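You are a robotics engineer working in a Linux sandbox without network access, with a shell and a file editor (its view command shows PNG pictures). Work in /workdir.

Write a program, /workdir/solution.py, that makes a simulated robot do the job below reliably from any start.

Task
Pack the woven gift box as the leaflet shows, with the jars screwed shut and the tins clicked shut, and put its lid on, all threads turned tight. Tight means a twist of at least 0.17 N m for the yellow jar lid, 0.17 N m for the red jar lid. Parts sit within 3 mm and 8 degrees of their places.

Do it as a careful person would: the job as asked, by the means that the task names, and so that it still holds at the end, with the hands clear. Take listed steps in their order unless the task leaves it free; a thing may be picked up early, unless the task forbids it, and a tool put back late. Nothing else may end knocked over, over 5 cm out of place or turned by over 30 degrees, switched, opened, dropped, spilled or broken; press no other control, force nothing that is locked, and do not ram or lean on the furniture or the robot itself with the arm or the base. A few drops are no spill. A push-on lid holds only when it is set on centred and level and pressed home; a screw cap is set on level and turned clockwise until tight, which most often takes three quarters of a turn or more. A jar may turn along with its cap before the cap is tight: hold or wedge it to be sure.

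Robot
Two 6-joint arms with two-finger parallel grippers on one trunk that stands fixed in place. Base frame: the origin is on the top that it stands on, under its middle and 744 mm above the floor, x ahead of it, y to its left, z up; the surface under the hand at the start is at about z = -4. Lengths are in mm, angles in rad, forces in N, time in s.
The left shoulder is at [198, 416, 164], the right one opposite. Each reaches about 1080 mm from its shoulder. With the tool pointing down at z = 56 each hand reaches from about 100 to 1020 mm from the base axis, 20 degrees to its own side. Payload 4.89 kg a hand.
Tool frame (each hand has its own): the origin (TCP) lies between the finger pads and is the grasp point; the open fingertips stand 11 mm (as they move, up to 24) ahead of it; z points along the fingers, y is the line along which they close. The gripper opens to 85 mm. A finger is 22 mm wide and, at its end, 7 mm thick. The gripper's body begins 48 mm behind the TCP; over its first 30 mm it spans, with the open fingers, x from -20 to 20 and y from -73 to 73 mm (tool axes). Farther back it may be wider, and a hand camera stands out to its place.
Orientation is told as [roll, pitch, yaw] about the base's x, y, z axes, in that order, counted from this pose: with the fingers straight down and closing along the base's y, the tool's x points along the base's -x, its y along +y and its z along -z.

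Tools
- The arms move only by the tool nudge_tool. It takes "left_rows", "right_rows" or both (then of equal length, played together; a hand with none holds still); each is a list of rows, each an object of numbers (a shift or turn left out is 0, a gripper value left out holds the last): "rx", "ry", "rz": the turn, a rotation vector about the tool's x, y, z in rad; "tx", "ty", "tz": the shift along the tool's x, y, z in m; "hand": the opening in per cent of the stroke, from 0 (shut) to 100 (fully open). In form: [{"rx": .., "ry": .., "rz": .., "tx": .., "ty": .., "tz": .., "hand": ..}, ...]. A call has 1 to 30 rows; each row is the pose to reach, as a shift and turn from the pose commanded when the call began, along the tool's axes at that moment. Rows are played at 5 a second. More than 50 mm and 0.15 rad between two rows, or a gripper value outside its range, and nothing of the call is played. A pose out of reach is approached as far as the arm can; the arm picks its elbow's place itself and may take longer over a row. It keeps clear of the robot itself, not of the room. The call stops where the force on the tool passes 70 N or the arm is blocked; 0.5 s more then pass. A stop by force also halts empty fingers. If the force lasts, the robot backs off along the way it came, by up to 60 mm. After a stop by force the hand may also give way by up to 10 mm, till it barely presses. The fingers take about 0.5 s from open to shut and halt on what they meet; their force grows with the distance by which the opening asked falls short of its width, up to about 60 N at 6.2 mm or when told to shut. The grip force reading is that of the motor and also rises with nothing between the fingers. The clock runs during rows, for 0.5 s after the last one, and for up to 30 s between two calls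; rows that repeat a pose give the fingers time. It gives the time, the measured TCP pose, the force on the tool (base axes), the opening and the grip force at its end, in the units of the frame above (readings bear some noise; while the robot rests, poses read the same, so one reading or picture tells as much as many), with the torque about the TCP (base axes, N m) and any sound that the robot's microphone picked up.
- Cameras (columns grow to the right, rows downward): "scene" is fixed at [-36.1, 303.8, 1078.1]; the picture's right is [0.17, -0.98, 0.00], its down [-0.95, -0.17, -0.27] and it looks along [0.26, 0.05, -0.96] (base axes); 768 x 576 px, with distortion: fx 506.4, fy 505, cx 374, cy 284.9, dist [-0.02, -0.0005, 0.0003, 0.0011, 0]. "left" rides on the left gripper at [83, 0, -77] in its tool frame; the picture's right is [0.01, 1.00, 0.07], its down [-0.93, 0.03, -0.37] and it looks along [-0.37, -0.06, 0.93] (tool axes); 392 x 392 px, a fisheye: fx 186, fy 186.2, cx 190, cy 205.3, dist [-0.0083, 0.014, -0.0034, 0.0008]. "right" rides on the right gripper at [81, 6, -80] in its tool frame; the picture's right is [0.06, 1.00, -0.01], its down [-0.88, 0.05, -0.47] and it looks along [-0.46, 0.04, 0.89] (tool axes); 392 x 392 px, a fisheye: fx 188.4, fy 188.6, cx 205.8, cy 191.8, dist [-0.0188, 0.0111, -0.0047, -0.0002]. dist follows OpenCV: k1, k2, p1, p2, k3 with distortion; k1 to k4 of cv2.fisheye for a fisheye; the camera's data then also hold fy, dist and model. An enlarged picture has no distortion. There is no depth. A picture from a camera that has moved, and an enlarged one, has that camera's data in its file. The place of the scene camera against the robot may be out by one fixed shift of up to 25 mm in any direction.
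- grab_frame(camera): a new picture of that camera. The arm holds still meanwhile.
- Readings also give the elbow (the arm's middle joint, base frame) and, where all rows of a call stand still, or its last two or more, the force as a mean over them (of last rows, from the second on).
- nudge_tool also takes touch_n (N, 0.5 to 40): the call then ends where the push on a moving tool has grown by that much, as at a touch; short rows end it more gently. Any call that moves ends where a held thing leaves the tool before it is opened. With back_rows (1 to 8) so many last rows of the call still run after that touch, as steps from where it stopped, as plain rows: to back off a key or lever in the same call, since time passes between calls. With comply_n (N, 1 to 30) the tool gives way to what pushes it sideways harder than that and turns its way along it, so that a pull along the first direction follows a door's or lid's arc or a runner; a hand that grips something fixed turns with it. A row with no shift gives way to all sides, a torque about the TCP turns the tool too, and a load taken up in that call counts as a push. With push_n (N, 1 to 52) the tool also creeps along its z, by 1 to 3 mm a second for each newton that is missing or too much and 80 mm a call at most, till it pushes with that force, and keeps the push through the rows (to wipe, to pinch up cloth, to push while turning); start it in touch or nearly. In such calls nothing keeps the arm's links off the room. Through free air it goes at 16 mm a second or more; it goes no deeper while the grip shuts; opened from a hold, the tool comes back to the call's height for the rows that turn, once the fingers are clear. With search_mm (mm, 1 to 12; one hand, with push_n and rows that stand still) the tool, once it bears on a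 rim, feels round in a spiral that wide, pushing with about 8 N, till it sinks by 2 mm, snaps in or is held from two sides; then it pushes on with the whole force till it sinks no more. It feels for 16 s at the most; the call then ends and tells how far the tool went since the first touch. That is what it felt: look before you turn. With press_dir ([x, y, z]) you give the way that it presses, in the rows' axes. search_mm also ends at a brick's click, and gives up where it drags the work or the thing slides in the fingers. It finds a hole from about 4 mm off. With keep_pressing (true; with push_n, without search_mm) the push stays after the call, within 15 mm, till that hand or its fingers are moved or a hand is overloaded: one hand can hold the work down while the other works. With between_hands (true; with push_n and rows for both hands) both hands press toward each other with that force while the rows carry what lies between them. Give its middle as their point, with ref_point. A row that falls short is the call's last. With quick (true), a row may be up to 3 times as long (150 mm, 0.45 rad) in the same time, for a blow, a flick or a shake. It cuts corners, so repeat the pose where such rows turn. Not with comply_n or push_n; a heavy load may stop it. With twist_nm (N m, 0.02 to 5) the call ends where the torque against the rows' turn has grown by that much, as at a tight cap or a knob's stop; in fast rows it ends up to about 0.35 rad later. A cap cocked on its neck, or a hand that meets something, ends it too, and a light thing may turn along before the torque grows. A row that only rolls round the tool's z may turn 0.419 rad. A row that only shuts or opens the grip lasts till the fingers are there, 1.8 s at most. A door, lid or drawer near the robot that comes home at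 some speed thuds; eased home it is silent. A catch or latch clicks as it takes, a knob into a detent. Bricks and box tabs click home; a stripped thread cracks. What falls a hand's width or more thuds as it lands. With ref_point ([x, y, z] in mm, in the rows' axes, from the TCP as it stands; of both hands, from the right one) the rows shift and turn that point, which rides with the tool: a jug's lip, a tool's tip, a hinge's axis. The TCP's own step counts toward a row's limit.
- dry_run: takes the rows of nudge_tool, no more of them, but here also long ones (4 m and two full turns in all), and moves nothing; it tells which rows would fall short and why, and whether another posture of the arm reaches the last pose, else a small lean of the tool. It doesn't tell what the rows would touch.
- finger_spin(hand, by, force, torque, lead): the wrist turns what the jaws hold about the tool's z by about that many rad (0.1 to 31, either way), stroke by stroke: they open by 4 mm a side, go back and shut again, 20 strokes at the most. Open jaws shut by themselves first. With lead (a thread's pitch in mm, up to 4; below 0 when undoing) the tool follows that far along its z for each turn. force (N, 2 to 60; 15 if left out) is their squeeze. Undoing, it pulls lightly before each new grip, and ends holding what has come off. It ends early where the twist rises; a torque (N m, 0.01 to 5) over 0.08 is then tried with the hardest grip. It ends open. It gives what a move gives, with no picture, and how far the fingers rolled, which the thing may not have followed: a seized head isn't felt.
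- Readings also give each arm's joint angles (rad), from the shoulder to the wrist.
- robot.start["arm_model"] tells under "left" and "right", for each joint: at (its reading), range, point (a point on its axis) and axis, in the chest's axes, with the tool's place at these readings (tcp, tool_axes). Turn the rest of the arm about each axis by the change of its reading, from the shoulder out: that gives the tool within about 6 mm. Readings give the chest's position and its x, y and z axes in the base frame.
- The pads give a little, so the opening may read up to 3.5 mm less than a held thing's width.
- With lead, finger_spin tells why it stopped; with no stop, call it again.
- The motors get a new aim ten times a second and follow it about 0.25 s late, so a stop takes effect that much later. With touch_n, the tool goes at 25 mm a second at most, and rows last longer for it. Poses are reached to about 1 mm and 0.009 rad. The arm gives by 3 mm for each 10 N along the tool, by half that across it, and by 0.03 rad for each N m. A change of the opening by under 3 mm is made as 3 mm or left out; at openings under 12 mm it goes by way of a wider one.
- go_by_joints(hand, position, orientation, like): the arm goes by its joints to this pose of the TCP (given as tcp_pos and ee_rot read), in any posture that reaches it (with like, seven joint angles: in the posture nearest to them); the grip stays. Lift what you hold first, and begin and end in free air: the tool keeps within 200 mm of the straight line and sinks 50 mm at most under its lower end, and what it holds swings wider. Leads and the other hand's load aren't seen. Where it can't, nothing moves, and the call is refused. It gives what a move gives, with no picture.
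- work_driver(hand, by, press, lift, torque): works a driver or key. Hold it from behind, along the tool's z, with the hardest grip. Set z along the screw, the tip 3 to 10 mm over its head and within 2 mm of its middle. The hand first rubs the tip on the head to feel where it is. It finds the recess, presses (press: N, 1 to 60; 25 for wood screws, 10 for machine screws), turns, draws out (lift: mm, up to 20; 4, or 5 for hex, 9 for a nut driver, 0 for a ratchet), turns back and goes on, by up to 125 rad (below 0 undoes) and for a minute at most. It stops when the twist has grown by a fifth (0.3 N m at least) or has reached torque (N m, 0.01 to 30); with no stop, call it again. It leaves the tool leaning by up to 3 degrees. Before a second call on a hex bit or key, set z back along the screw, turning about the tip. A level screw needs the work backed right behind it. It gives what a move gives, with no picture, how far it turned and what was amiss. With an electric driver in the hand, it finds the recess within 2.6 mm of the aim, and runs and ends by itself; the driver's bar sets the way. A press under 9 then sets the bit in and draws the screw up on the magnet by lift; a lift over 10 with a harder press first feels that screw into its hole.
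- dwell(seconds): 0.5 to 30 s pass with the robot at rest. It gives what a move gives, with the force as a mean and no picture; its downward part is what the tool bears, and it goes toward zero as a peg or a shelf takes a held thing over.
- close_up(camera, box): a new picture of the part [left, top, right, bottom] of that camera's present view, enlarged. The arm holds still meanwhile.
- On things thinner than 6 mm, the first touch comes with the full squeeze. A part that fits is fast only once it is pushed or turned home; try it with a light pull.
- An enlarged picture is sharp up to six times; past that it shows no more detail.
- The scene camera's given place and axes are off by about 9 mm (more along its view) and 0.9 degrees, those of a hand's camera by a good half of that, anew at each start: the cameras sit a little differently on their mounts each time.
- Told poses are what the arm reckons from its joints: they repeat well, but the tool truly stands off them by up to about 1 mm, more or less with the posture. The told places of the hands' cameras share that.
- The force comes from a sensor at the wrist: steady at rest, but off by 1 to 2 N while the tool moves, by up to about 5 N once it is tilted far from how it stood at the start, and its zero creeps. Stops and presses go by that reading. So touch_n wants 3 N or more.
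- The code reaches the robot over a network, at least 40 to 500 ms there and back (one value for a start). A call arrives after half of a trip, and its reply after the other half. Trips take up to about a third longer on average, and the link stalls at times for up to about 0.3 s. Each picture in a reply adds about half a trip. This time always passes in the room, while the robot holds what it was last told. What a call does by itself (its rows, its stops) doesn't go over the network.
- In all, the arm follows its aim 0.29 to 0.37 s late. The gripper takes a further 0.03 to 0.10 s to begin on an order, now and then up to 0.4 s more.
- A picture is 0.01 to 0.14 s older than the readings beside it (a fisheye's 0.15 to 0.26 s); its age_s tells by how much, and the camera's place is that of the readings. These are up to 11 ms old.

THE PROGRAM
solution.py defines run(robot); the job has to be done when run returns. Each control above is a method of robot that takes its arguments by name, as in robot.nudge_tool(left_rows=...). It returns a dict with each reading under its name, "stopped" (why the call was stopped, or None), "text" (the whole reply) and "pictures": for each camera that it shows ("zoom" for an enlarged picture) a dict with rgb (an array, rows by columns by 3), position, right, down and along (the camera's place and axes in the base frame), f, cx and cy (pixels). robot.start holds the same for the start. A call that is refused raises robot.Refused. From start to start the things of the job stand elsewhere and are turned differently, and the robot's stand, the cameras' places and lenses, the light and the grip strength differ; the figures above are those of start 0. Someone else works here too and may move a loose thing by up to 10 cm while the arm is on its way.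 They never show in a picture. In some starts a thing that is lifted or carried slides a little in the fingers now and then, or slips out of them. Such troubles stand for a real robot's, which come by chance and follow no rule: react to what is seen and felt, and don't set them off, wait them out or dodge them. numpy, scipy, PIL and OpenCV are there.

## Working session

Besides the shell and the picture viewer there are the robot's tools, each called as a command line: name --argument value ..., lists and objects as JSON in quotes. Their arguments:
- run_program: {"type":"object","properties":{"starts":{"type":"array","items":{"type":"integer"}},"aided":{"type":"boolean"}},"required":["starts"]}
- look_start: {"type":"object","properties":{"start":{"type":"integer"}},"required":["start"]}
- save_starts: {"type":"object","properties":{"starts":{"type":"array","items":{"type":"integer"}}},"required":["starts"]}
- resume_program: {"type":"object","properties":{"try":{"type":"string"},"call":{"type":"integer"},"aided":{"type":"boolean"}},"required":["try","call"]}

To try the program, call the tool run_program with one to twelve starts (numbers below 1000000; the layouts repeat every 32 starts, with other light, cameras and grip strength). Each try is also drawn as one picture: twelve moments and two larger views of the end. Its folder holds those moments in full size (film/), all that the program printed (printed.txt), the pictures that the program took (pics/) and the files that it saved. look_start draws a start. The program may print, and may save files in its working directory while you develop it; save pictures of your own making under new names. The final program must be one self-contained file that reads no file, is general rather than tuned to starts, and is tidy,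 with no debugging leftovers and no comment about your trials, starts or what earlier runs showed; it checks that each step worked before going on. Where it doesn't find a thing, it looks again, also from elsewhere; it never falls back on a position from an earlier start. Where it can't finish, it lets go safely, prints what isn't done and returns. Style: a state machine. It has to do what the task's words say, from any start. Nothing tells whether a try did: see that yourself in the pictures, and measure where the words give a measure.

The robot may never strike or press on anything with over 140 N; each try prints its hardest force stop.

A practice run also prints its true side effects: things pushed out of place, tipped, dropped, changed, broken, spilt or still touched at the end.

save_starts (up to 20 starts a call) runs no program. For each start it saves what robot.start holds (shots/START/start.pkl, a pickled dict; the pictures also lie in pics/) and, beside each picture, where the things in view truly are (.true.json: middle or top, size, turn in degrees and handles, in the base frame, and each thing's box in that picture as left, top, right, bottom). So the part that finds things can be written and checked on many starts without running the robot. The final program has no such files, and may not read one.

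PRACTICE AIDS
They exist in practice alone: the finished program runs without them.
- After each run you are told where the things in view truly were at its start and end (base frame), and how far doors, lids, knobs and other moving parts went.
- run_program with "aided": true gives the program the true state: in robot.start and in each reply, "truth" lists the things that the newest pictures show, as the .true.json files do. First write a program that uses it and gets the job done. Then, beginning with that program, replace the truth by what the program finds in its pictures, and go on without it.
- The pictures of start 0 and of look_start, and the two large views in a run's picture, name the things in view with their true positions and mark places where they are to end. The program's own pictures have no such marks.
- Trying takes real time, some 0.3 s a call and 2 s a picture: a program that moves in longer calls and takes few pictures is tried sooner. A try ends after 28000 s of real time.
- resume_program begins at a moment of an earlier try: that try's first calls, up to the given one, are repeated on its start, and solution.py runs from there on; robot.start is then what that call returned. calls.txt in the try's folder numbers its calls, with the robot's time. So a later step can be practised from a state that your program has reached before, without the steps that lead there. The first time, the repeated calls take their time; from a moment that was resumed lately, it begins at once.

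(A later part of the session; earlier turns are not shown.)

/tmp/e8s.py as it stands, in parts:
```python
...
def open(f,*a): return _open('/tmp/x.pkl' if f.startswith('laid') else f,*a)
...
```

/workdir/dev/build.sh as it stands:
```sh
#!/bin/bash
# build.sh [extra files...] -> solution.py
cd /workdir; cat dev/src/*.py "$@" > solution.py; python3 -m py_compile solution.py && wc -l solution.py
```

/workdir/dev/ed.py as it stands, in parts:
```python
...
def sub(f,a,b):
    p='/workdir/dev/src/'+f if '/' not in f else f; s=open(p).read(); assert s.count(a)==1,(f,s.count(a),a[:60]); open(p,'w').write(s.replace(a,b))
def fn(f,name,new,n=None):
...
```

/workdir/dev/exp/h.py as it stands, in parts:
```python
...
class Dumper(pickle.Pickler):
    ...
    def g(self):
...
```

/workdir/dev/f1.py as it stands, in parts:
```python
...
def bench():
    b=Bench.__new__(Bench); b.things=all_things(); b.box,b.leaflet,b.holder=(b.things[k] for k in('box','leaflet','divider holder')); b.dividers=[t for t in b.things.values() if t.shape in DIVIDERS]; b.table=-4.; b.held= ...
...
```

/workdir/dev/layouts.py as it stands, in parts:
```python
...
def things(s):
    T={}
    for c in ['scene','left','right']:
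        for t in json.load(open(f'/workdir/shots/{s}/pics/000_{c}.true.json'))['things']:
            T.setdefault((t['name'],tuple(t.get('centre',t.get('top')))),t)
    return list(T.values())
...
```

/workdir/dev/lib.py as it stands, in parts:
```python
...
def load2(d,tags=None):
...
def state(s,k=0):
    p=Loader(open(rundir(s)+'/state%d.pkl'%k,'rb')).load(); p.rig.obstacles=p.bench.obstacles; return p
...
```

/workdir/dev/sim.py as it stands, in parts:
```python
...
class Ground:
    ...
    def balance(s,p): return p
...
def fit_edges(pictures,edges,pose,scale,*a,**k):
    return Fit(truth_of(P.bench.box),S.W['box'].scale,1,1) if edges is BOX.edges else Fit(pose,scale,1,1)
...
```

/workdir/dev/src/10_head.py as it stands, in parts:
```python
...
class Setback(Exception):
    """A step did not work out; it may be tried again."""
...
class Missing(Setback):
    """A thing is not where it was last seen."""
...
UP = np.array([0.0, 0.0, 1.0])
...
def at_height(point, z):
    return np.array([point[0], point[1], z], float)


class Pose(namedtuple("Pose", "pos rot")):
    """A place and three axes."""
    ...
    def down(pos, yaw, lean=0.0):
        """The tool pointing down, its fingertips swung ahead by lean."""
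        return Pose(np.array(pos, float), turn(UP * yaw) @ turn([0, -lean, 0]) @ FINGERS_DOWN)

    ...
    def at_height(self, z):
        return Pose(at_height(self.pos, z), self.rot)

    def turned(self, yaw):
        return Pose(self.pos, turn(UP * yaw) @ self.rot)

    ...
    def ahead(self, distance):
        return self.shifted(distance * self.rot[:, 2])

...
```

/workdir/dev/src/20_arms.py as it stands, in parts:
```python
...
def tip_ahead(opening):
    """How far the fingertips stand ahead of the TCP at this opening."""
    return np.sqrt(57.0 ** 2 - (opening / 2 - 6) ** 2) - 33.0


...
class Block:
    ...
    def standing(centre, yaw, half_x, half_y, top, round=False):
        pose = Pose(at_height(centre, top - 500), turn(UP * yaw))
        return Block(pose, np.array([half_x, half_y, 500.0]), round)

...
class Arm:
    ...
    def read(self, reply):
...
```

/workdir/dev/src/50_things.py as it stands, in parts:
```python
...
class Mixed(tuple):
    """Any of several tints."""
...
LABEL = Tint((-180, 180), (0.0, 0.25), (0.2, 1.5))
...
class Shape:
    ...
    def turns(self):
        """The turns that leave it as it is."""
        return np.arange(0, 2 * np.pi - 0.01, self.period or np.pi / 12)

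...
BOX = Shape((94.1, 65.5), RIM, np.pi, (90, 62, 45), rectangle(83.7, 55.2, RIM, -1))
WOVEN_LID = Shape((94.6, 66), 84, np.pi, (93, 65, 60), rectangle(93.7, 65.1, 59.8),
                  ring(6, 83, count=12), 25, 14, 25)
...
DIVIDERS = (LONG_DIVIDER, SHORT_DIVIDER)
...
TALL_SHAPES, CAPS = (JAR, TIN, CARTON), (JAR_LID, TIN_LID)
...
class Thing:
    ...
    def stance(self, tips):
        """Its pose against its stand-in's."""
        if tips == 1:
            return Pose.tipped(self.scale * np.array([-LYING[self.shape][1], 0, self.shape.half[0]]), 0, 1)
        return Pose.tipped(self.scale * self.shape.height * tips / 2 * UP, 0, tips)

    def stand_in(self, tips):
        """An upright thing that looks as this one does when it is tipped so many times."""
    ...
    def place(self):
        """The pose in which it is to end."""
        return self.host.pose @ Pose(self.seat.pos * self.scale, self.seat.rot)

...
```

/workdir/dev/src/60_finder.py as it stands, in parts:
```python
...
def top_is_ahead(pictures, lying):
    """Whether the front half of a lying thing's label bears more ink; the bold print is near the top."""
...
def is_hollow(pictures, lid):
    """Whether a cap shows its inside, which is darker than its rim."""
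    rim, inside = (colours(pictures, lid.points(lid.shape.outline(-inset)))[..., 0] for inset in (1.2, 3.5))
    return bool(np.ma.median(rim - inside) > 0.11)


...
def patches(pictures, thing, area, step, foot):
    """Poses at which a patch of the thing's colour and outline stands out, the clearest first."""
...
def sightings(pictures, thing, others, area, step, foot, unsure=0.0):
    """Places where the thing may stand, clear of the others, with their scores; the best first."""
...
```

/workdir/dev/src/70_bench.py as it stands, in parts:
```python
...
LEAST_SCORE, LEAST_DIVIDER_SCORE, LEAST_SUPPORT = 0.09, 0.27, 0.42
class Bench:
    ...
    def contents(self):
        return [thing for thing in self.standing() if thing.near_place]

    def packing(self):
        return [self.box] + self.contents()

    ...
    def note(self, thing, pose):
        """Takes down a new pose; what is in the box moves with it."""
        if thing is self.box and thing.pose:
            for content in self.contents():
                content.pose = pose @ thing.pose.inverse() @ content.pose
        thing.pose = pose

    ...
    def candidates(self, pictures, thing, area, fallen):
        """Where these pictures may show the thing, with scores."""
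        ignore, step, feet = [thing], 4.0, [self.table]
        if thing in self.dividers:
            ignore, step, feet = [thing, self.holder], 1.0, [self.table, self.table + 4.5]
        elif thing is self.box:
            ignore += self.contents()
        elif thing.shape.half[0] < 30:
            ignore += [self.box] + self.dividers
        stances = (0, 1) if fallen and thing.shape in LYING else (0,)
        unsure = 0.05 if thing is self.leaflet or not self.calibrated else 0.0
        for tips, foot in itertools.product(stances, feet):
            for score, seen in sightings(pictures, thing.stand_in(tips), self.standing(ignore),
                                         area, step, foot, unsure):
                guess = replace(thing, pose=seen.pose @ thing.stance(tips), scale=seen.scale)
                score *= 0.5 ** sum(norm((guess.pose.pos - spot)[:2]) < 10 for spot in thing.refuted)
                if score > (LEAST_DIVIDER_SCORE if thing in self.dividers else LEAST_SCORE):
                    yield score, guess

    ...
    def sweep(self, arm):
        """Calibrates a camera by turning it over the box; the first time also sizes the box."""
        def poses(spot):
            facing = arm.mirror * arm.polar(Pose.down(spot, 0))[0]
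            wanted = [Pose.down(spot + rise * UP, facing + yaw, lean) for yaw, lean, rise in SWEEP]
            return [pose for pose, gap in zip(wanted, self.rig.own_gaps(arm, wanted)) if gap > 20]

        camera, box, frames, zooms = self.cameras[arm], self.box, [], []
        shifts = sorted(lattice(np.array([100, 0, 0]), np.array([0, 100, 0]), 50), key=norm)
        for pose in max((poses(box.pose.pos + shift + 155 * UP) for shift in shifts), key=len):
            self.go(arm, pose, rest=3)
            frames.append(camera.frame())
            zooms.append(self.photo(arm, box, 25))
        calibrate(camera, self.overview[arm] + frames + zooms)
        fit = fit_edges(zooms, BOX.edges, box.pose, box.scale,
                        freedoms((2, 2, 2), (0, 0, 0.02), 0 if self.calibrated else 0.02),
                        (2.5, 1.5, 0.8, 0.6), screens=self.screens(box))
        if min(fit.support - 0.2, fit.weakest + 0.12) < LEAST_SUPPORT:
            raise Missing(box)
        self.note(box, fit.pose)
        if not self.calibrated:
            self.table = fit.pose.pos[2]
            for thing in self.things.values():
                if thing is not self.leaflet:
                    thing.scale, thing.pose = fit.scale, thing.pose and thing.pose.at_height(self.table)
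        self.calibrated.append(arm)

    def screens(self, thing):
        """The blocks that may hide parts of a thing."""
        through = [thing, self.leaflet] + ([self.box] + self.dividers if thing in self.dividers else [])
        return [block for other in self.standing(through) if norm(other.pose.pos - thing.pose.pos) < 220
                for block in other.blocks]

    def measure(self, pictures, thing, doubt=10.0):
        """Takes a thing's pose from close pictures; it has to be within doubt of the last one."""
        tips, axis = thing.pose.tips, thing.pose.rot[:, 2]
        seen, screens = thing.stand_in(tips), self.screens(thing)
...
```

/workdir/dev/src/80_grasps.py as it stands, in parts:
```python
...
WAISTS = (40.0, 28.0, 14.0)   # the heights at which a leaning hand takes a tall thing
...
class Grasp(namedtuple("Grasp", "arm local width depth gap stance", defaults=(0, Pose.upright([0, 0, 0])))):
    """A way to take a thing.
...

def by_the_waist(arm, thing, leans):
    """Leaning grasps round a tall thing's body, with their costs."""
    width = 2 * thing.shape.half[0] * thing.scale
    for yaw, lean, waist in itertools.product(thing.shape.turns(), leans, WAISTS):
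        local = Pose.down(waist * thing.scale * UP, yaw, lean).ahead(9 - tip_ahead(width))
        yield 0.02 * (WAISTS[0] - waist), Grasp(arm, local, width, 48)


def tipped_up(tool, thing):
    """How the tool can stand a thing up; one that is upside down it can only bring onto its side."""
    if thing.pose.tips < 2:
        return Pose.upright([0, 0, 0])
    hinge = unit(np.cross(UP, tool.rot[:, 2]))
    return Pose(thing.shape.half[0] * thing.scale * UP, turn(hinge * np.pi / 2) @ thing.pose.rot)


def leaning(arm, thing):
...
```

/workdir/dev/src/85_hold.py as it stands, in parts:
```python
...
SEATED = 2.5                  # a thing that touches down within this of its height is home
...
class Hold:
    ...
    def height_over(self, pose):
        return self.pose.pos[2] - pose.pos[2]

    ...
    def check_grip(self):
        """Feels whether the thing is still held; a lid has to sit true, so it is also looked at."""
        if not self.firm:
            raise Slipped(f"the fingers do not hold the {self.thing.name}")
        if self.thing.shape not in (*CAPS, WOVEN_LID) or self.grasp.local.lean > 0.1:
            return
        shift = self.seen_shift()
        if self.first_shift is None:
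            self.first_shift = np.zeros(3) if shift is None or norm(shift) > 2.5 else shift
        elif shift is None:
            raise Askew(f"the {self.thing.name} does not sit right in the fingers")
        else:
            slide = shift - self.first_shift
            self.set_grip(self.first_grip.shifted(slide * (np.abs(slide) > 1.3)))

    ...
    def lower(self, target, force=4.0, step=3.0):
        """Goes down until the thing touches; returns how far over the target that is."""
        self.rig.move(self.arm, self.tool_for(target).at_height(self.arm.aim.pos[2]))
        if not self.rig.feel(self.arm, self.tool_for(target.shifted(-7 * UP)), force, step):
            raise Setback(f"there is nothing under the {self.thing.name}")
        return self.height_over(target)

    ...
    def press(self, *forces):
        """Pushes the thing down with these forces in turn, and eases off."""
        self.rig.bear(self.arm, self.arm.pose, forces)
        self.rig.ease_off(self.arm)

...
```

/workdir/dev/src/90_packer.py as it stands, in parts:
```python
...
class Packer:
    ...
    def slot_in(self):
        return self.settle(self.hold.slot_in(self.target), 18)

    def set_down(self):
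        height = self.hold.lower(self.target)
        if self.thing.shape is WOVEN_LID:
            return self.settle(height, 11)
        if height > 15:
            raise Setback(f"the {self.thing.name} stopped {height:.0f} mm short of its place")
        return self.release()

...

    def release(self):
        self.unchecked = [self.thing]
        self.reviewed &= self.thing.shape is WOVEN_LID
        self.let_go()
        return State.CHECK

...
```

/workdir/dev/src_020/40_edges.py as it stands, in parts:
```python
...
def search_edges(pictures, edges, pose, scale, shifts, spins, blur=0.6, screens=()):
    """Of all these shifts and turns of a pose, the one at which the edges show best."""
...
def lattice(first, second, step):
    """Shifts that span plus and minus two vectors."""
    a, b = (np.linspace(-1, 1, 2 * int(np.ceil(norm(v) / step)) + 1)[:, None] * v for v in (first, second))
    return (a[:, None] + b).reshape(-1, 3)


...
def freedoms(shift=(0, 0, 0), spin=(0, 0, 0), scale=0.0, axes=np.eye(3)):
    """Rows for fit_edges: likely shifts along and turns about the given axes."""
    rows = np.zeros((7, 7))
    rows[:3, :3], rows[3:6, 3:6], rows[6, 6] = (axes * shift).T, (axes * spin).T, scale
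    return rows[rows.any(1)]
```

```bash
cd /workdir && cat dev/ed.py dev/lib.py && cat dev/src/40_edges.py | sed -n 60,148p
```

```text
import re,sys
def sub(f,a,b):
    p='/workdir/dev/src/'+f if '/' not in f else f; s=open(p).read(); assert s.count(a)==1,(f,s.count(a),a[:60]); open(p,'w').write(s.replace(a,b))
def fn(f,name,new,n=None):
    "replace a whole def (with decorators kept)"
    p='/workdir/dev/src/'+f if '/' not in f else f; L=open(p).read().split('\n'); I=[i for i,l in enumerate(L) if re.match(r'\s*def %s\('%name,l)]; assert len(I)==1 or n is not None,(name,I); i=I[n or 0]
    ind=len(L[i])-len(L[i].lstrip()); j=i+1
    while j<len(L) and (not L[j].strip() or len(L[j])-len(L[j].lstrip())>ind): j+=1
    k=j
    while not L[j-1].strip(): j-=1
    if new.strip(): L[i:j]=new.strip('\n').split('\n')
    else: L[i:k]=[]
    open(p,'w').write('\n'.join(L))
import glob,pickle,sys,json,time
sys.path.insert(0,'/workdir/dev')
for _f in sorted(glob.glob('/workdir/dev/src/*.py')): exec(compile(open(_f).read(),_f,'exec'))
np.set_printoptions(linewidth=200,suppress=True,precision=2)
class NS:
    def __init__(_s,**k): _s.__dict__.update(k)
def load(d):
    P,T=pickle.load(open(d+'/pics.pkl','rb'))
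    cams={h:NS(correction=Pose(np.zeros(3),np.eye(3)),arm=NS(side=h)) for h in('left','right')}
    out=[]
    for p in P:
        q=Picture(p,cams[p['hand']],p['balls']); q.d=p; q.tag=p['tag']; q.hand=p['hand']; out.append(q)
    return out,T,cams
def sheet(ims,cols,name='/workdir/v/a.png',w=None,labels=None):
    o=[]
    for i,im in enumerate(ims):
        im=np.clip(im,0,255).astype('uint8')
        if im.ndim==2: im=np.dstack([im]*3)
        if w: im=cv2.resize(im,(w,int(w*im.shape[0]/im.shape[1])),interpolation=cv2.INTER_AREA if w<im.shape[1] else cv2.INTER_CUBIC)
        im=np.ascontiguousarray(im[:,:,::-1])
        if labels: cv2.putText(im,str(labels[i]),(3,12),0,.42,(0,255,255),1)
        o.append(im)
    H=max(i.shape[0] for i in o);W=max(i.shape[1] for i in o)
    o=[np.pad(i,((0,H-i.shape[0]),(0,W-i.shape[1]),(0,0))) for i in o]
    while len(o)%cols: o.append(o[0]*0)
    cv2.imwrite(name,np.vstack([np.hstack(o[i:i+cols]) for i in range(0,len(o),cols)]))
def corr(c): return np.r_[c.correction.pos,turn_vector(c.correction.rot)*1000]
def draw(p,placed,im=None,k=1,col=(0,255,0)):
    im=cv2.resize(p.rgb,None,fx=k,fy=k,interpolation=cv2.INTER_CUBIC) if im is None else im
    for uv in (p.project(placed.points)+.5)*k-.5: cv2.circle(im,tuple(np.round(np.clip(uv,-99,9999)*16).astype(int).tolist()),12,col,-1,cv2.LINE_AA,4)
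    return im
def tpose(t): return Pose(at_height(t['centre'],t['foot_top_z'][0]),turn(UP*np.radians(t['yaw'])))
def tscale(T):
    d={t['name']:t for t in T}; return (d['woven gift box']['size'][0]+d['woven lid']['size'][0]+d['long divider']['size'][0])/(188.2+189.2+166)
def rundir(s):
    return sorted(d for d in glob.glob(f'/workdir/runs/*_start{s}') if glob.glob(d+'/meta.pkl'))[-1] if isinstance(s,int) else s
def load2(d,tags=None):
    d=rundir(d); M,T=pickle.load(open(d+'/meta.pkl','rb'))
    F=sorted((f for f in glob.glob(d+'/pics/*.png') if not f.split('/')[-1].startswith('000_')),key=lambda f:int(f.split('/')[-1].split('_')[0]))
    assert len(F)==len(M),(len(F),len(M))
    cams={h:NS(correction=Pose(np.zeros(3),np.eye(3)),arm=NS(side=h)) for h in('left','right')}
    out=[]
    for i,(f,p) in enumerate(zip(F,M)):
        cams[p['hand']].correction=Pose(*p['fix'])
        if tags and not p['tag'].startswith(tags): continue
        q=Picture(dict(p,rgb=cv2.imread(f)[:,:,::-1].copy()),cams[p['hand']],p['balls']); q.d=p; q.tag=p['tag']; q.hand=p['hand']; q.index=i; out.append(q)
    for h,c in cams.items():
        S=[q for q in out if q.hand==h and q.tag=='survey']
        if S and not c.correction.pos.any():
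            f=d+'/fix_%s.pkl'%h
            if not glob.glob(f): calibrate(c,S); pickle.dump(tuple(c.correction),open(f,'wb'))
            c.correction=Pose(*pickle.load(open(f,'rb')))
    return out,T,cams
TN={'box':'woven gift box','yellow jar':'yellow turmeric jar','red jar':'red ginger jar','green tin':'green fingerroot tin','blue tin':'blue galangal tin','yellow lid':'yellow jar lid','red lid':'red jar lid','green lid':'green tin lid','blue lid':'blue tin lid','purple carton':'purple tea carton','white carton':'white tea carton','divider holder':'short divider 1'}

class Loader(pickle.Unpickler):
    def persistent_load(self,p): return globals()[p[1]] if p[0]=='g' else None
def state(s,k=0):
    p=Loader(open(rundir(s)+'/state%d.pkl'%k,'rb')).load(); p.rig.obstacles=p.bench.obstacles; return p
def first_truth(d):
    M,_=pickle.load(open(rundir(d)+'/meta.pkl','rb')); N={}
    for m in M[:45]:
        sh=[t for t in m['truth'] if t['name']=='short divider']
        for t in m['truth']: N.setdefault(t['name'],t)
        if len(sh)==2: N.setdefault('first short divider',sh[0]); N.setdefault('second short divider',sh[1])
    return N,tscale(list(N.values()))
def hsl(c):
    c=np.median(c,0) if c.ndim>1 else c; return '%4.0f %.2f %5.2f'%(np.degrees(np.arctan2(c[2],c[1])),norm(c[1:]),c[0])
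def meas(s):
    d=rundir(s); P,T,cams=load2(d); M=pickle.load(open(d+'/meas.pkl','rb')); return {p.index:p for p in P},M
    normals *= np.sign((normals * outward).sum(-1, keepdims=True))
    local = picture.pose.to_local(edges.points.mean(0))
    return pixels, normals, picture.focal[0] / (local[2] if picture.fisheye is None else norm(local))


def search_edges(pictures, edges, pose, scale, shifts, spins, blur=0.6, screens=()):
    """Of all these shifts and turns of a pose, the one at which the edges show best."""
    scores = np.zeros((len(spins), len(shifts)))
    for picture in pictures:
        width = max(1.0, blur * in_picture(picture, edges.placed(pose, scale))[2])
        image = cv2.GaussianBlur(picture.shades, (0, 0), width)
        for i, spin in enumerate(spins):
            placed = edges.placed(Pose(pose.pos, turn(spin) @ pose.rot), scale)
            across = width * in_picture(picture, placed)[1]
            pixels = picture.project(placed.points + shifts[:, None])
            strength = edge_strength(picture.pick(image, pixels + across)
                                     - picture.pick(image, pixels - across), edges.sign)
            shown = (picture.shows(pixels + across) & picture.shows(pixels - across)
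                     & in_sight(picture, placed, screens))
            scores[i] += np.where(shown, strength / (strength + 0.15), 0.15).mean(1)
    spin, shift = np.unravel_index(scores.argmax(), scores.shape)
    return Pose(pose.pos + shifts[shift], turn(spins[spin]) @ pose.rot)


def lattice(first, second, step):
    """Shifts that span plus and minus two vectors."""
    a, b = (np.linspace(-1, 1, 2 * int(np.ceil(norm(v) / step)) + 1)[:, None] * v for v in (first, second))
    return (a[:, None] + b).reshape(-1, 3)


def nearest_edges(picture, placed, reach, screens):
    """Looks across each model edge for the picture's: its pixel, normal, and whether shown and found."""
    pixels, normals, density = in_picture(picture, placed)
    image = cv2.GaussianBlur(picture.shades, (0, 0), 0.8)
    span = max(reach * density, 2.0)
    offsets = np.arange(-np.ceil(span) - 1.5, np.ceil(span) + 1.75, 0.5)
    line = pixels[:, None] + offsets[:, None] * normals[:, None]
    sideways = (normals[:, ::-1] * [1, -1])[:, None]
    profile = np.mean([picture.pick(image, line + k * sideways) for k in (-1.5, 0, 1.5)], 0)
    strength = edge_strength(profile[:, 4:] - profile[:, :-4], placed.sign[:, None])
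    before, middle, after = strength[:, :-2], strength[:, 1:-1], strength[:, 2:]
    offsets = offsets[3:-3]
    rating = middle * (middle >= before) * (middle >= after) * np.exp(-(offsets / span) ** 2)
    best = np.arange(len(pixels)), rating.argmax(1)
    bow = np.minimum(before[best] - 2 * middle[best] + after[best], -1e-6)
    offset = offsets[best[1]] + np.clip(0.25 * (before[best] - after[best]) / bow, -0.5, 0.5)
    shown = picture.shows(line).all(1) & in_sight(picture, placed, screens)
    return pixels + offset[:, None] * normals, normals / density, shown, shown & (rating[best] > 0.025)


Fit = namedtuple("Fit", "pose scale support weakest")


def fit_edges(pictures, edges, pose, scale, freedoms, reaches=(1.5, 0.8, 0.6), slack=0.3, screens=()):
    """Settles a model onto the pictures' edges.

    Each row of freedoms is a likely change: a shift, a turn and a change of scale.
    """
    freedoms = np.asarray(freedoms, float)
    amounts = np.zeros(len(freedoms))

    def changed(amounts):
        change = amounts @ freedoms
        return Pose(pose.pos + change[:3], turn(change[3:6]) @ pose.rot), scale + change[6]

    def misses(amounts):
        points = edges.placed(*changed(amounts)).points
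        parts = [((picture.project(points) - pixels) * normals).sum(-1)[found]
                 for picture, (pixels, normals, _, found) in zip(pictures, matches)]
        return np.concatenate(parts + [0.5 * slack * amounts])

    for reach in reaches:
        placed = edges.placed(*changed(amounts))
        matches = [nearest_edges(picture, placed, reach, screens) for picture in pictures]
        result = least_squares(misses, amounts, loss="cauchy", f_scale=slack * reach / reaches[-1],
                               max_nfev=12)
        amounts = result.x
    close = np.split(np.abs(result.fun) < 1.5 * slack, np.cumsum([match[3].sum() for match in matches]))
    close, shown = np.array([(part.sum(), match[2].sum()) for part, match in zip(close, matches)]).T
    return Fit(*changed(amounts), close.sum() / (shown.sum() + 1), ((close + 2) / (shown + 3)).min())


def freedoms(shift=(0, 0, 0), spin=(0, 0, 0), scale=0.0, axes=np.eye(3)):
    """Rows for fit_edges: likely shifts along and turns about the given axes."""
    rows = np.zeros((7, 7))
    rows[:3, :3], rows[3:6, 3:6], rows[6, 6] = (axes * shift).T, (axes * spin).T, scale
    return rows[rows.any(1)]
```

```bash
cd /workdir && grep -n -E "find box|SEARCH|CALIBRATE" runs/026_start49/log.txt | cut -c1-170; ls runs/026_start49
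```

```text
3:   find box [(0.78, 0), (0.15, 0)] [255.5  48.7  -3.5] err [-0.5  0.7  1.4] 
5:CALIBRATE None right # 41 t 92.9
20:SEARCH long divider right # 72 t 146.0
102:SEARCH red jar right # 232 t 470.2
134:SEARCH green tin right # 310 t 642.3
327:CALIBRATE white carton left # 722 t 1530.3
328:CALIBRATE: the box is not where it was last seen
329:SEARCH white carton left # 751 t 1571.2
330:   find box [(0.12, 0), (0.09, 0)] [243.9 106.3  -7.6] err [-12.1  58.3  -2.4] 
331:CALIBRATE white carton left # 761 t 1585.3
332:CALIBRATE: the box is not where it was last seen
333:SEARCH white carton left # 789 t 1621.5
334:   find box [(0.16, 0)] [253.8  59.5  -4.2] err [-2.2 11.5  1.0] 
335:CALIBRATE white carton left # 799 t 1636.1
336:CALIBRATE: the box is not where it was last seen
337:SEARCH white carton left # 827 t 1672.6
338:   find box [(0.11, 0)] [255.8  48.7  -3.0] err [-0.2  0.7  2.2] 
339:CALIBRATE white carton left # 866 t 1771.7
calls.txt
film
film.png
log.txt
meas.pkl
meta.pkl
pics
printed.txt
solution.py
state0.pkl
state1.pkl
state2.pkl
state3.pkl
state4.pkl
state5.pkl
state6.pkl
state7.pkl
```

```bash
cd /workdir && cat > /tmp/e.py <<'EOF'
exec(open('/workdir/dev/ed.py').read())
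fn('80_grasps.py','by_the_waist','''
def by_the_waist(arm, thing, leans):
    """Leaning grasps round a tall thing's body, with their costs.

    The pads have to reach its widest part, while its near end stays clear of the knuckles.
    """
    shape, scale = thing.shape, thing.scale
    width = 2 * shape.half[0] * scale
    flank = width / (2 if shape.period else 4)
    for yaw, lean, waist in itertools.product(shape.turns(), leans, WAISTS):
        near_end = scale * max(np.subtract((0, shape.top[2]), waist) * np.cos(lean)) + flank * abs(np.sin(lean))
        reach = min(9, 32 - near_end)
        if reach + 11 / abs(np.tan(lean)) > 16 - flank:
            local = Pose.down(waist * scale * UP, yaw, lean).ahead(reach - tip_ahead(width))
            yield 0.02 * (WAISTS[0] - waist), Grasp(arm, local, width, 48)
''')
fn('70_bench.py','measure','''
    def footing(self, thing):
        """The height of what a thing is taken to stand on."""
        if thing.near_place and not thing.pose.tips:
            return thing.place.pos[2]
        return thing.pose.pos[2] if thing.shape in (BOX, *DIVIDERS) else self.table

    def outline(self, pictures, thing, doubt):
        """The stand-in of a thing, settled onto the pictures' edges."""
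        seen, screens = thing.stand_in(thing.pose.tips), self.screens(thing)
        shape, last = seen.shape, seen.pose
        spins = np.arange(-4, 5) / max(shape.half) if shape.period else [0.0]
        shifts = lattice(doubt * last.rot[:, 0], doubt * last.rot[:, 1], 0.6)
        free = freedoms((2, 2, 0.3 * (len(pictures) > 1 and not thing.pose.tips)),
                        (0, 0, 0.03 * bool(shape.period)))
        for foot in (self.footing(thing), last.pos[2]):
            pose = search_edges(pictures, shape.edges, last.at_height(foot), thing.scale, shifts,
                                np.outer(spins, UP), 0.5, screens)
            fit = fit_edges(pictures, shape.edges, pose, thing.scale, free, (1.0, 0.7, 0.6), screens=screens)
            if min(fit.support, fit.weakest + 0.22) > LEAST_SUPPORT:
                return replace(seen, pose=fit.pose)
        raise Missing(thing)

    def measure(self, pictures, thing, doubt=10.0):
        """Takes a thing's pose from close pictures; it has to be within doubt of the last one."""
        tips, axis = thing.pose.tips, thing.pose.rot[:, 2]
        seen = self.outline(pictures, thing, doubt)
        if thing.shape not in (BOX, *DIVIDERS) and not thing.near_place and seen.pose.pos[2] < self.table + 3:
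            seen.pose = seen.pose.at_height(self.table)
        if tips == 1 and thing.shape in TALL_SHAPES and not top_is_ahead(pictures, seen):
            seen.pose = seen.pose.turned(np.pi)
        if seen.shape in CAPS:
            tips = 2 * is_hollow(pictures, seen)
        self.note(thing, seen.pose @ thing.stance(tips))
        thing.refuted.clear()
        if thing.pose.rot[:, 2] @ axis < 0:
            raise Setback(f"the {thing.name} is the other way up")
''')
sub('70_bench.py','''        fit = fit_edges(zooms, BOX.edges, box.pose, box.scale,
                        freedoms((2, 2, 2), (0, 0, 0.02), 0 if self.calibrated else 0.02),
                        (2.5, 1.5, 0.8, 0.6), screens=self.screens(box))
        if min(fit.support - 0.2, fit.weakest + 0.12) < LEAST_SUPPORT:
            raise Missing(box)
        self.note(box, fit.pose)
        if not self.calibrated:
            self.table = fit.pose.pos[2]
            for thing in self.things.values():
                if thing is not self.leaflet:
                    thing.scale, thing.pose = fit.scale, thing.pose and thing.pose.at_height(self.table)
        self.calibrated.append(arm)
''','''        if not self.calibrated:
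            self.size_up(zooms)
        self.calibrated.append(arm)

    def size_up(self, pictures):
        """The empty box tells the table's height and the size of all the parts."""
        box = self.box
        fit = fit_edges(pictures, BOX.edges, box.pose, box.scale, freedoms((2, 2, 2), (0, 0, 0.02), 0.02),
                        (2.5, 1.5, 0.8, 0.6), screens=self.screens(box))
        if min(fit.support - 0.2, fit.weakest + 0.12) < LEAST_SUPPORT:
            raise Missing(box)
        box.pose, self.table = fit.pose, fit.pose.pos[2]
        for thing in self.things.values():
            if thing is not self.leaflet:
                thing.scale, thing.pose = fit.scale, thing.pose and thing.pose.at_height(self.table)
''')
sub('85_hold.py','''"""Feels whether the thing is still held; a lid has to sit true, so it is also looked at."""''','''"""Feels whether the thing is still held; a cap has to sit true, so it is also looked at."""''')
sub('85_hold.py','not in (*CAPS, WOVEN_LID) or','not in CAPS or')
fn('90_packer.py','settle','''
    def settle(self, height, entry, home):
        """Presses down what has entered its seat, and lets go of it if it then seems to be home."""
        if height < entry:
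            self.hold.press(12)
        if SEATED < self.hold.height_over(self.target) < entry:
            self.hold.press(15, 30)
        return self.release(home)
''')
sub('90_packer.py','self.hold.slot_in(self.target), 18)','self.hold.slot_in(self.target), 18, SEATED)')
fn('90_packer.py','set_down','''
    def set_down(self):
        """What has slid in the fingers touches down early; its true height is seen afterwards."""
        height = self.hold.lower(self.target)
        return self.settle(height, 11, 11) if self.thing.shape is WOVEN_LID else self.release(15)
''')
sub('90_packer.py','''    def release(self):
''','''    def release(self, home):
        height = self.hold.height_over(self.target)
        if height > home:
            raise Setback(f"the {self.thing.name} stopped {height:.0f} mm short of its place")
''')
EOF
python3 /tmp/e.py; cat > /tmp/fb.py <<'EOF'
import sys; sys.path.insert(0,'/workdir/dev')
from lib import *
import lib
P,T,cams=load2(49)
for k in range(8):
    p=state(49,k); print(k,p.thing.name,len(p.bench.contents()))
S=[q for q in P if q.tag=='search' and q.d['call']>750]
print([q.d['call'] for q in S])
EOF
python3 /tmp/fb.py
```

```text
0 red jar 4
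1 red jar 4
2 green tin 5
3 green tin 5
4 yellow lid 7
5 white carton 8
6 white carton 9
7 woven lid 9
[753, 755, 757, 759, 761, 791, 793, 795, 797, 799, 829, 831, 833, 836, 839, 842, 844, 847, 849, 851, 853, 855, 857, 859, 862, 864, 866]
```

```bash
cd /workdir && cat > /tmp/fb.py <<'EOF'
import sys; sys.path.insert(0,'/workdir/dev')
from lib import *
P,T,cams=load2(49)
p=state(49,6); b=p.bench
S=[q for q in P if q.tag=='search' and q.d['call']>750]
true=np.array(T['woven gift box']['centre'])
for pics in (S[:5],S[5:10],S[10:]):
    for q in pics: b.ground.balance(q)
    area=true[:2]+[[-230],[230]]
    for name,th in (('plain',b.box),('mixed',replace(b.box,tint=Mixed([t.tint for t in b.packing()]+[LABEL])))):
        print(name,[(round(float(s),2),(g.pos-true)[:2].round().tolist()) for s,g in patches(pics,th,area,4.,b.table)][:3])
        print('   ',[(round(float(s),2),(g.pose.pos-true)[:2].round().tolist()) for s,g in sightings(pics,th,b.standing(b.packing()),area,4.,b.table)][:3])
EOF
python3 /tmp/fb.py
```

```text
plain [(0.5, [170.0, -166.0]), (0.4, [2.0, 10.0]), (0.3, [162.0, 114.0])]
    [(0.17, [-2.0, 8.0]), (0.09, [-79.0, -46.0]), (0.06, [-80.0, 14.0])]
mixed [(0.76, [-6.0, 6.0]), (0.49, [170.0, -166.0]), (0.38, [126.0, 174.0])]
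    [(0.45, [0.0, 1.0]), (0.02, [120.0, 13.0]), (0.01, [-139.0, 59.0])]
plain [(0.51, [170.0, -162.0]), (0.46, [154.0, -102.0]), (0.43, [2.0, 10.0])]
    [(0.21, [0.0, 1.0]), (0.07, [-79.0, -47.0])]
mixed [(0.77, [-2.0, 6.0]), (0.5, [170.0, -162.0]), (0.41, [158.0, 126.0])]
    [(0.39, [0.0, 1.0]), (0.02, [130.0, 23.0])]
plain [(0.75, [166.0, -146.0]), (0.44, [6.0, 10.0]), (0.27, [138.0, 162.0])]
    [(0.14, [1.0, 2.0]), (0.03, [143.0, 25.0]), (0.02, [125.0, 78.0])]
mixed [(0.74, [166.0, -146.0]), (0.61, [6.0, 10.0]), (0.38, [166.0, 126.0])]
    [(0.23, [1.0, 2.0]), (0.02, [-1.0, -140.0]), (0.01, [-170.0, 129.0])]
```

```bash
cd /workdir && cat > /tmp/e.py <<'EOF'
exec(open('/workdir/dev/ed.py').read())
sub('70_bench.py','''        """Takes down a new pose; what is in the box moves with it."""
        if thing is self.box and thing.pose:
''','''        """Takes down a new pose. The box keeps its front, and what is in it moves with it."""
        if thing is self.box and thing.pose:
            pose = pose.turned(np.pi * (pose.rot[:, 0] @ thing.pose.rot[:, 0] < 0))
''')
sub('70_bench.py','''            ignore += self.contents()
''','''            ignore = self.packing()
            thing = replace(thing, tint=Mixed(part.tint for part in ignore))
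''')
EOF
python3 /tmp/e.py; grep -n "measure\|sweep\|outline" dev/sim.py | cut -c1-200; (timeout 560 python3 dev/sim.py 'range(32)' 0.12 2>&1 | tail -34 | cut -c1-200)
```

```text
117:def measure(self,pictures,thing,doubt=10.0):
121:Bench.measure=measure
0 OK 1038 cpu 21 {'moved red jar': 1, 'lean red jar': 2, 'aside red jar': 1, 'moved green tin': 1, 'refused': 1, 'lean blue tin': 1, 'aside blue tin': 1}  {'GRASP: the fingers met something at the blu
1 OK 1098 cpu 26 | 2 OK 968 cpu 17 | 3 OK 986 cpu 17 | 4 OK 964 cpu 15 | 5 OK 1116 cpu 19 | 6 OK 1144 cpu 28 | 7 OK 1063 cpu 23 {'slip first short divider tips 0': 1, 'lean red lid': 1, 'aside red lid
9 OK 1269 cpu 30 | 8 OK 1222 cpu 35 | 10 OK 969 cpu 16 | 11 OK 1019 cpu 20 | 12 OK 1392 cpu 32 | 13 OK 1260 cpu 35 | 14 OK 1082 cpu 25 | 15 OK 1103 cpu 20 | 16 OK 1001 cpu 18 | 18 OK 1107 cpu 18 | 17 
27 OK 1381 cpu 43 {'slip first short divider tips 0': 1, 'refused': 2, 'moved red lid': 1, 'slip red lid tips 0': 1, 'lean green lid': 3, 'aside green lid': 2, 'slip green lid tips 0': 1, 'lean blue l
29 OK 1080 cpu 18 | 30 OK 1135 cpu 19 | 31 OK 1356 cpu 28 | 
```

```bash
cd /workdir && sed -i 's/def outline(self, pictures, thing, doubt)/def fitted(self, pictures, thing, doubt)/; s/seen = self.outline(pictures/seen = self.fitted(pictures/' dev/src/70_bench.py && (timeout 500 python3 dev/sim.py '[25,26,27,29,30,31,0,2]' 0 dev/exp/e9.py 2>&1 | tail -34 | cut -c1-250); dev/build.sh dev/exp/h.py dev/exp/e9.py; tail -3 solution.py
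```

```text
26 OK 1251 cpu 26 | 25 OK 1317 cpu 27 | 29 OK 1203 cpu 27 | 27 OK 1396 cpu 32 {'lean red jar': 2, 'aside red jar': 1, 'lean green tin': 2, 'aside green tin': 1, 'refused': 1, 'lean green lid': 1, 'aside green lid': 1, 'lean blue lid': 1, 'aside blue 
30 OK 1215 cpu 33 | 31 OK 1206 cpu 31 {'lean yellow jar': 1, 'refused': 1, 'lean green tin': 2, 'aside green tin': 1, 'lean yellow lid': 1, 'aside yellow lid': 1, 'lean blue lid': 1, 'aside blue lid': 1, 'lean purple carton': 2, 'aside purple carton'
0 OK 1159 cpu 23 | 2 OK 1286 cpu 39 | 
2567 solution.py
        todo.remove(t.name); (flip if 'lid' in t.name else lay_down)(self,t); return State.CHOOSE
    Packer.grasp=grasp
    p.run()
```

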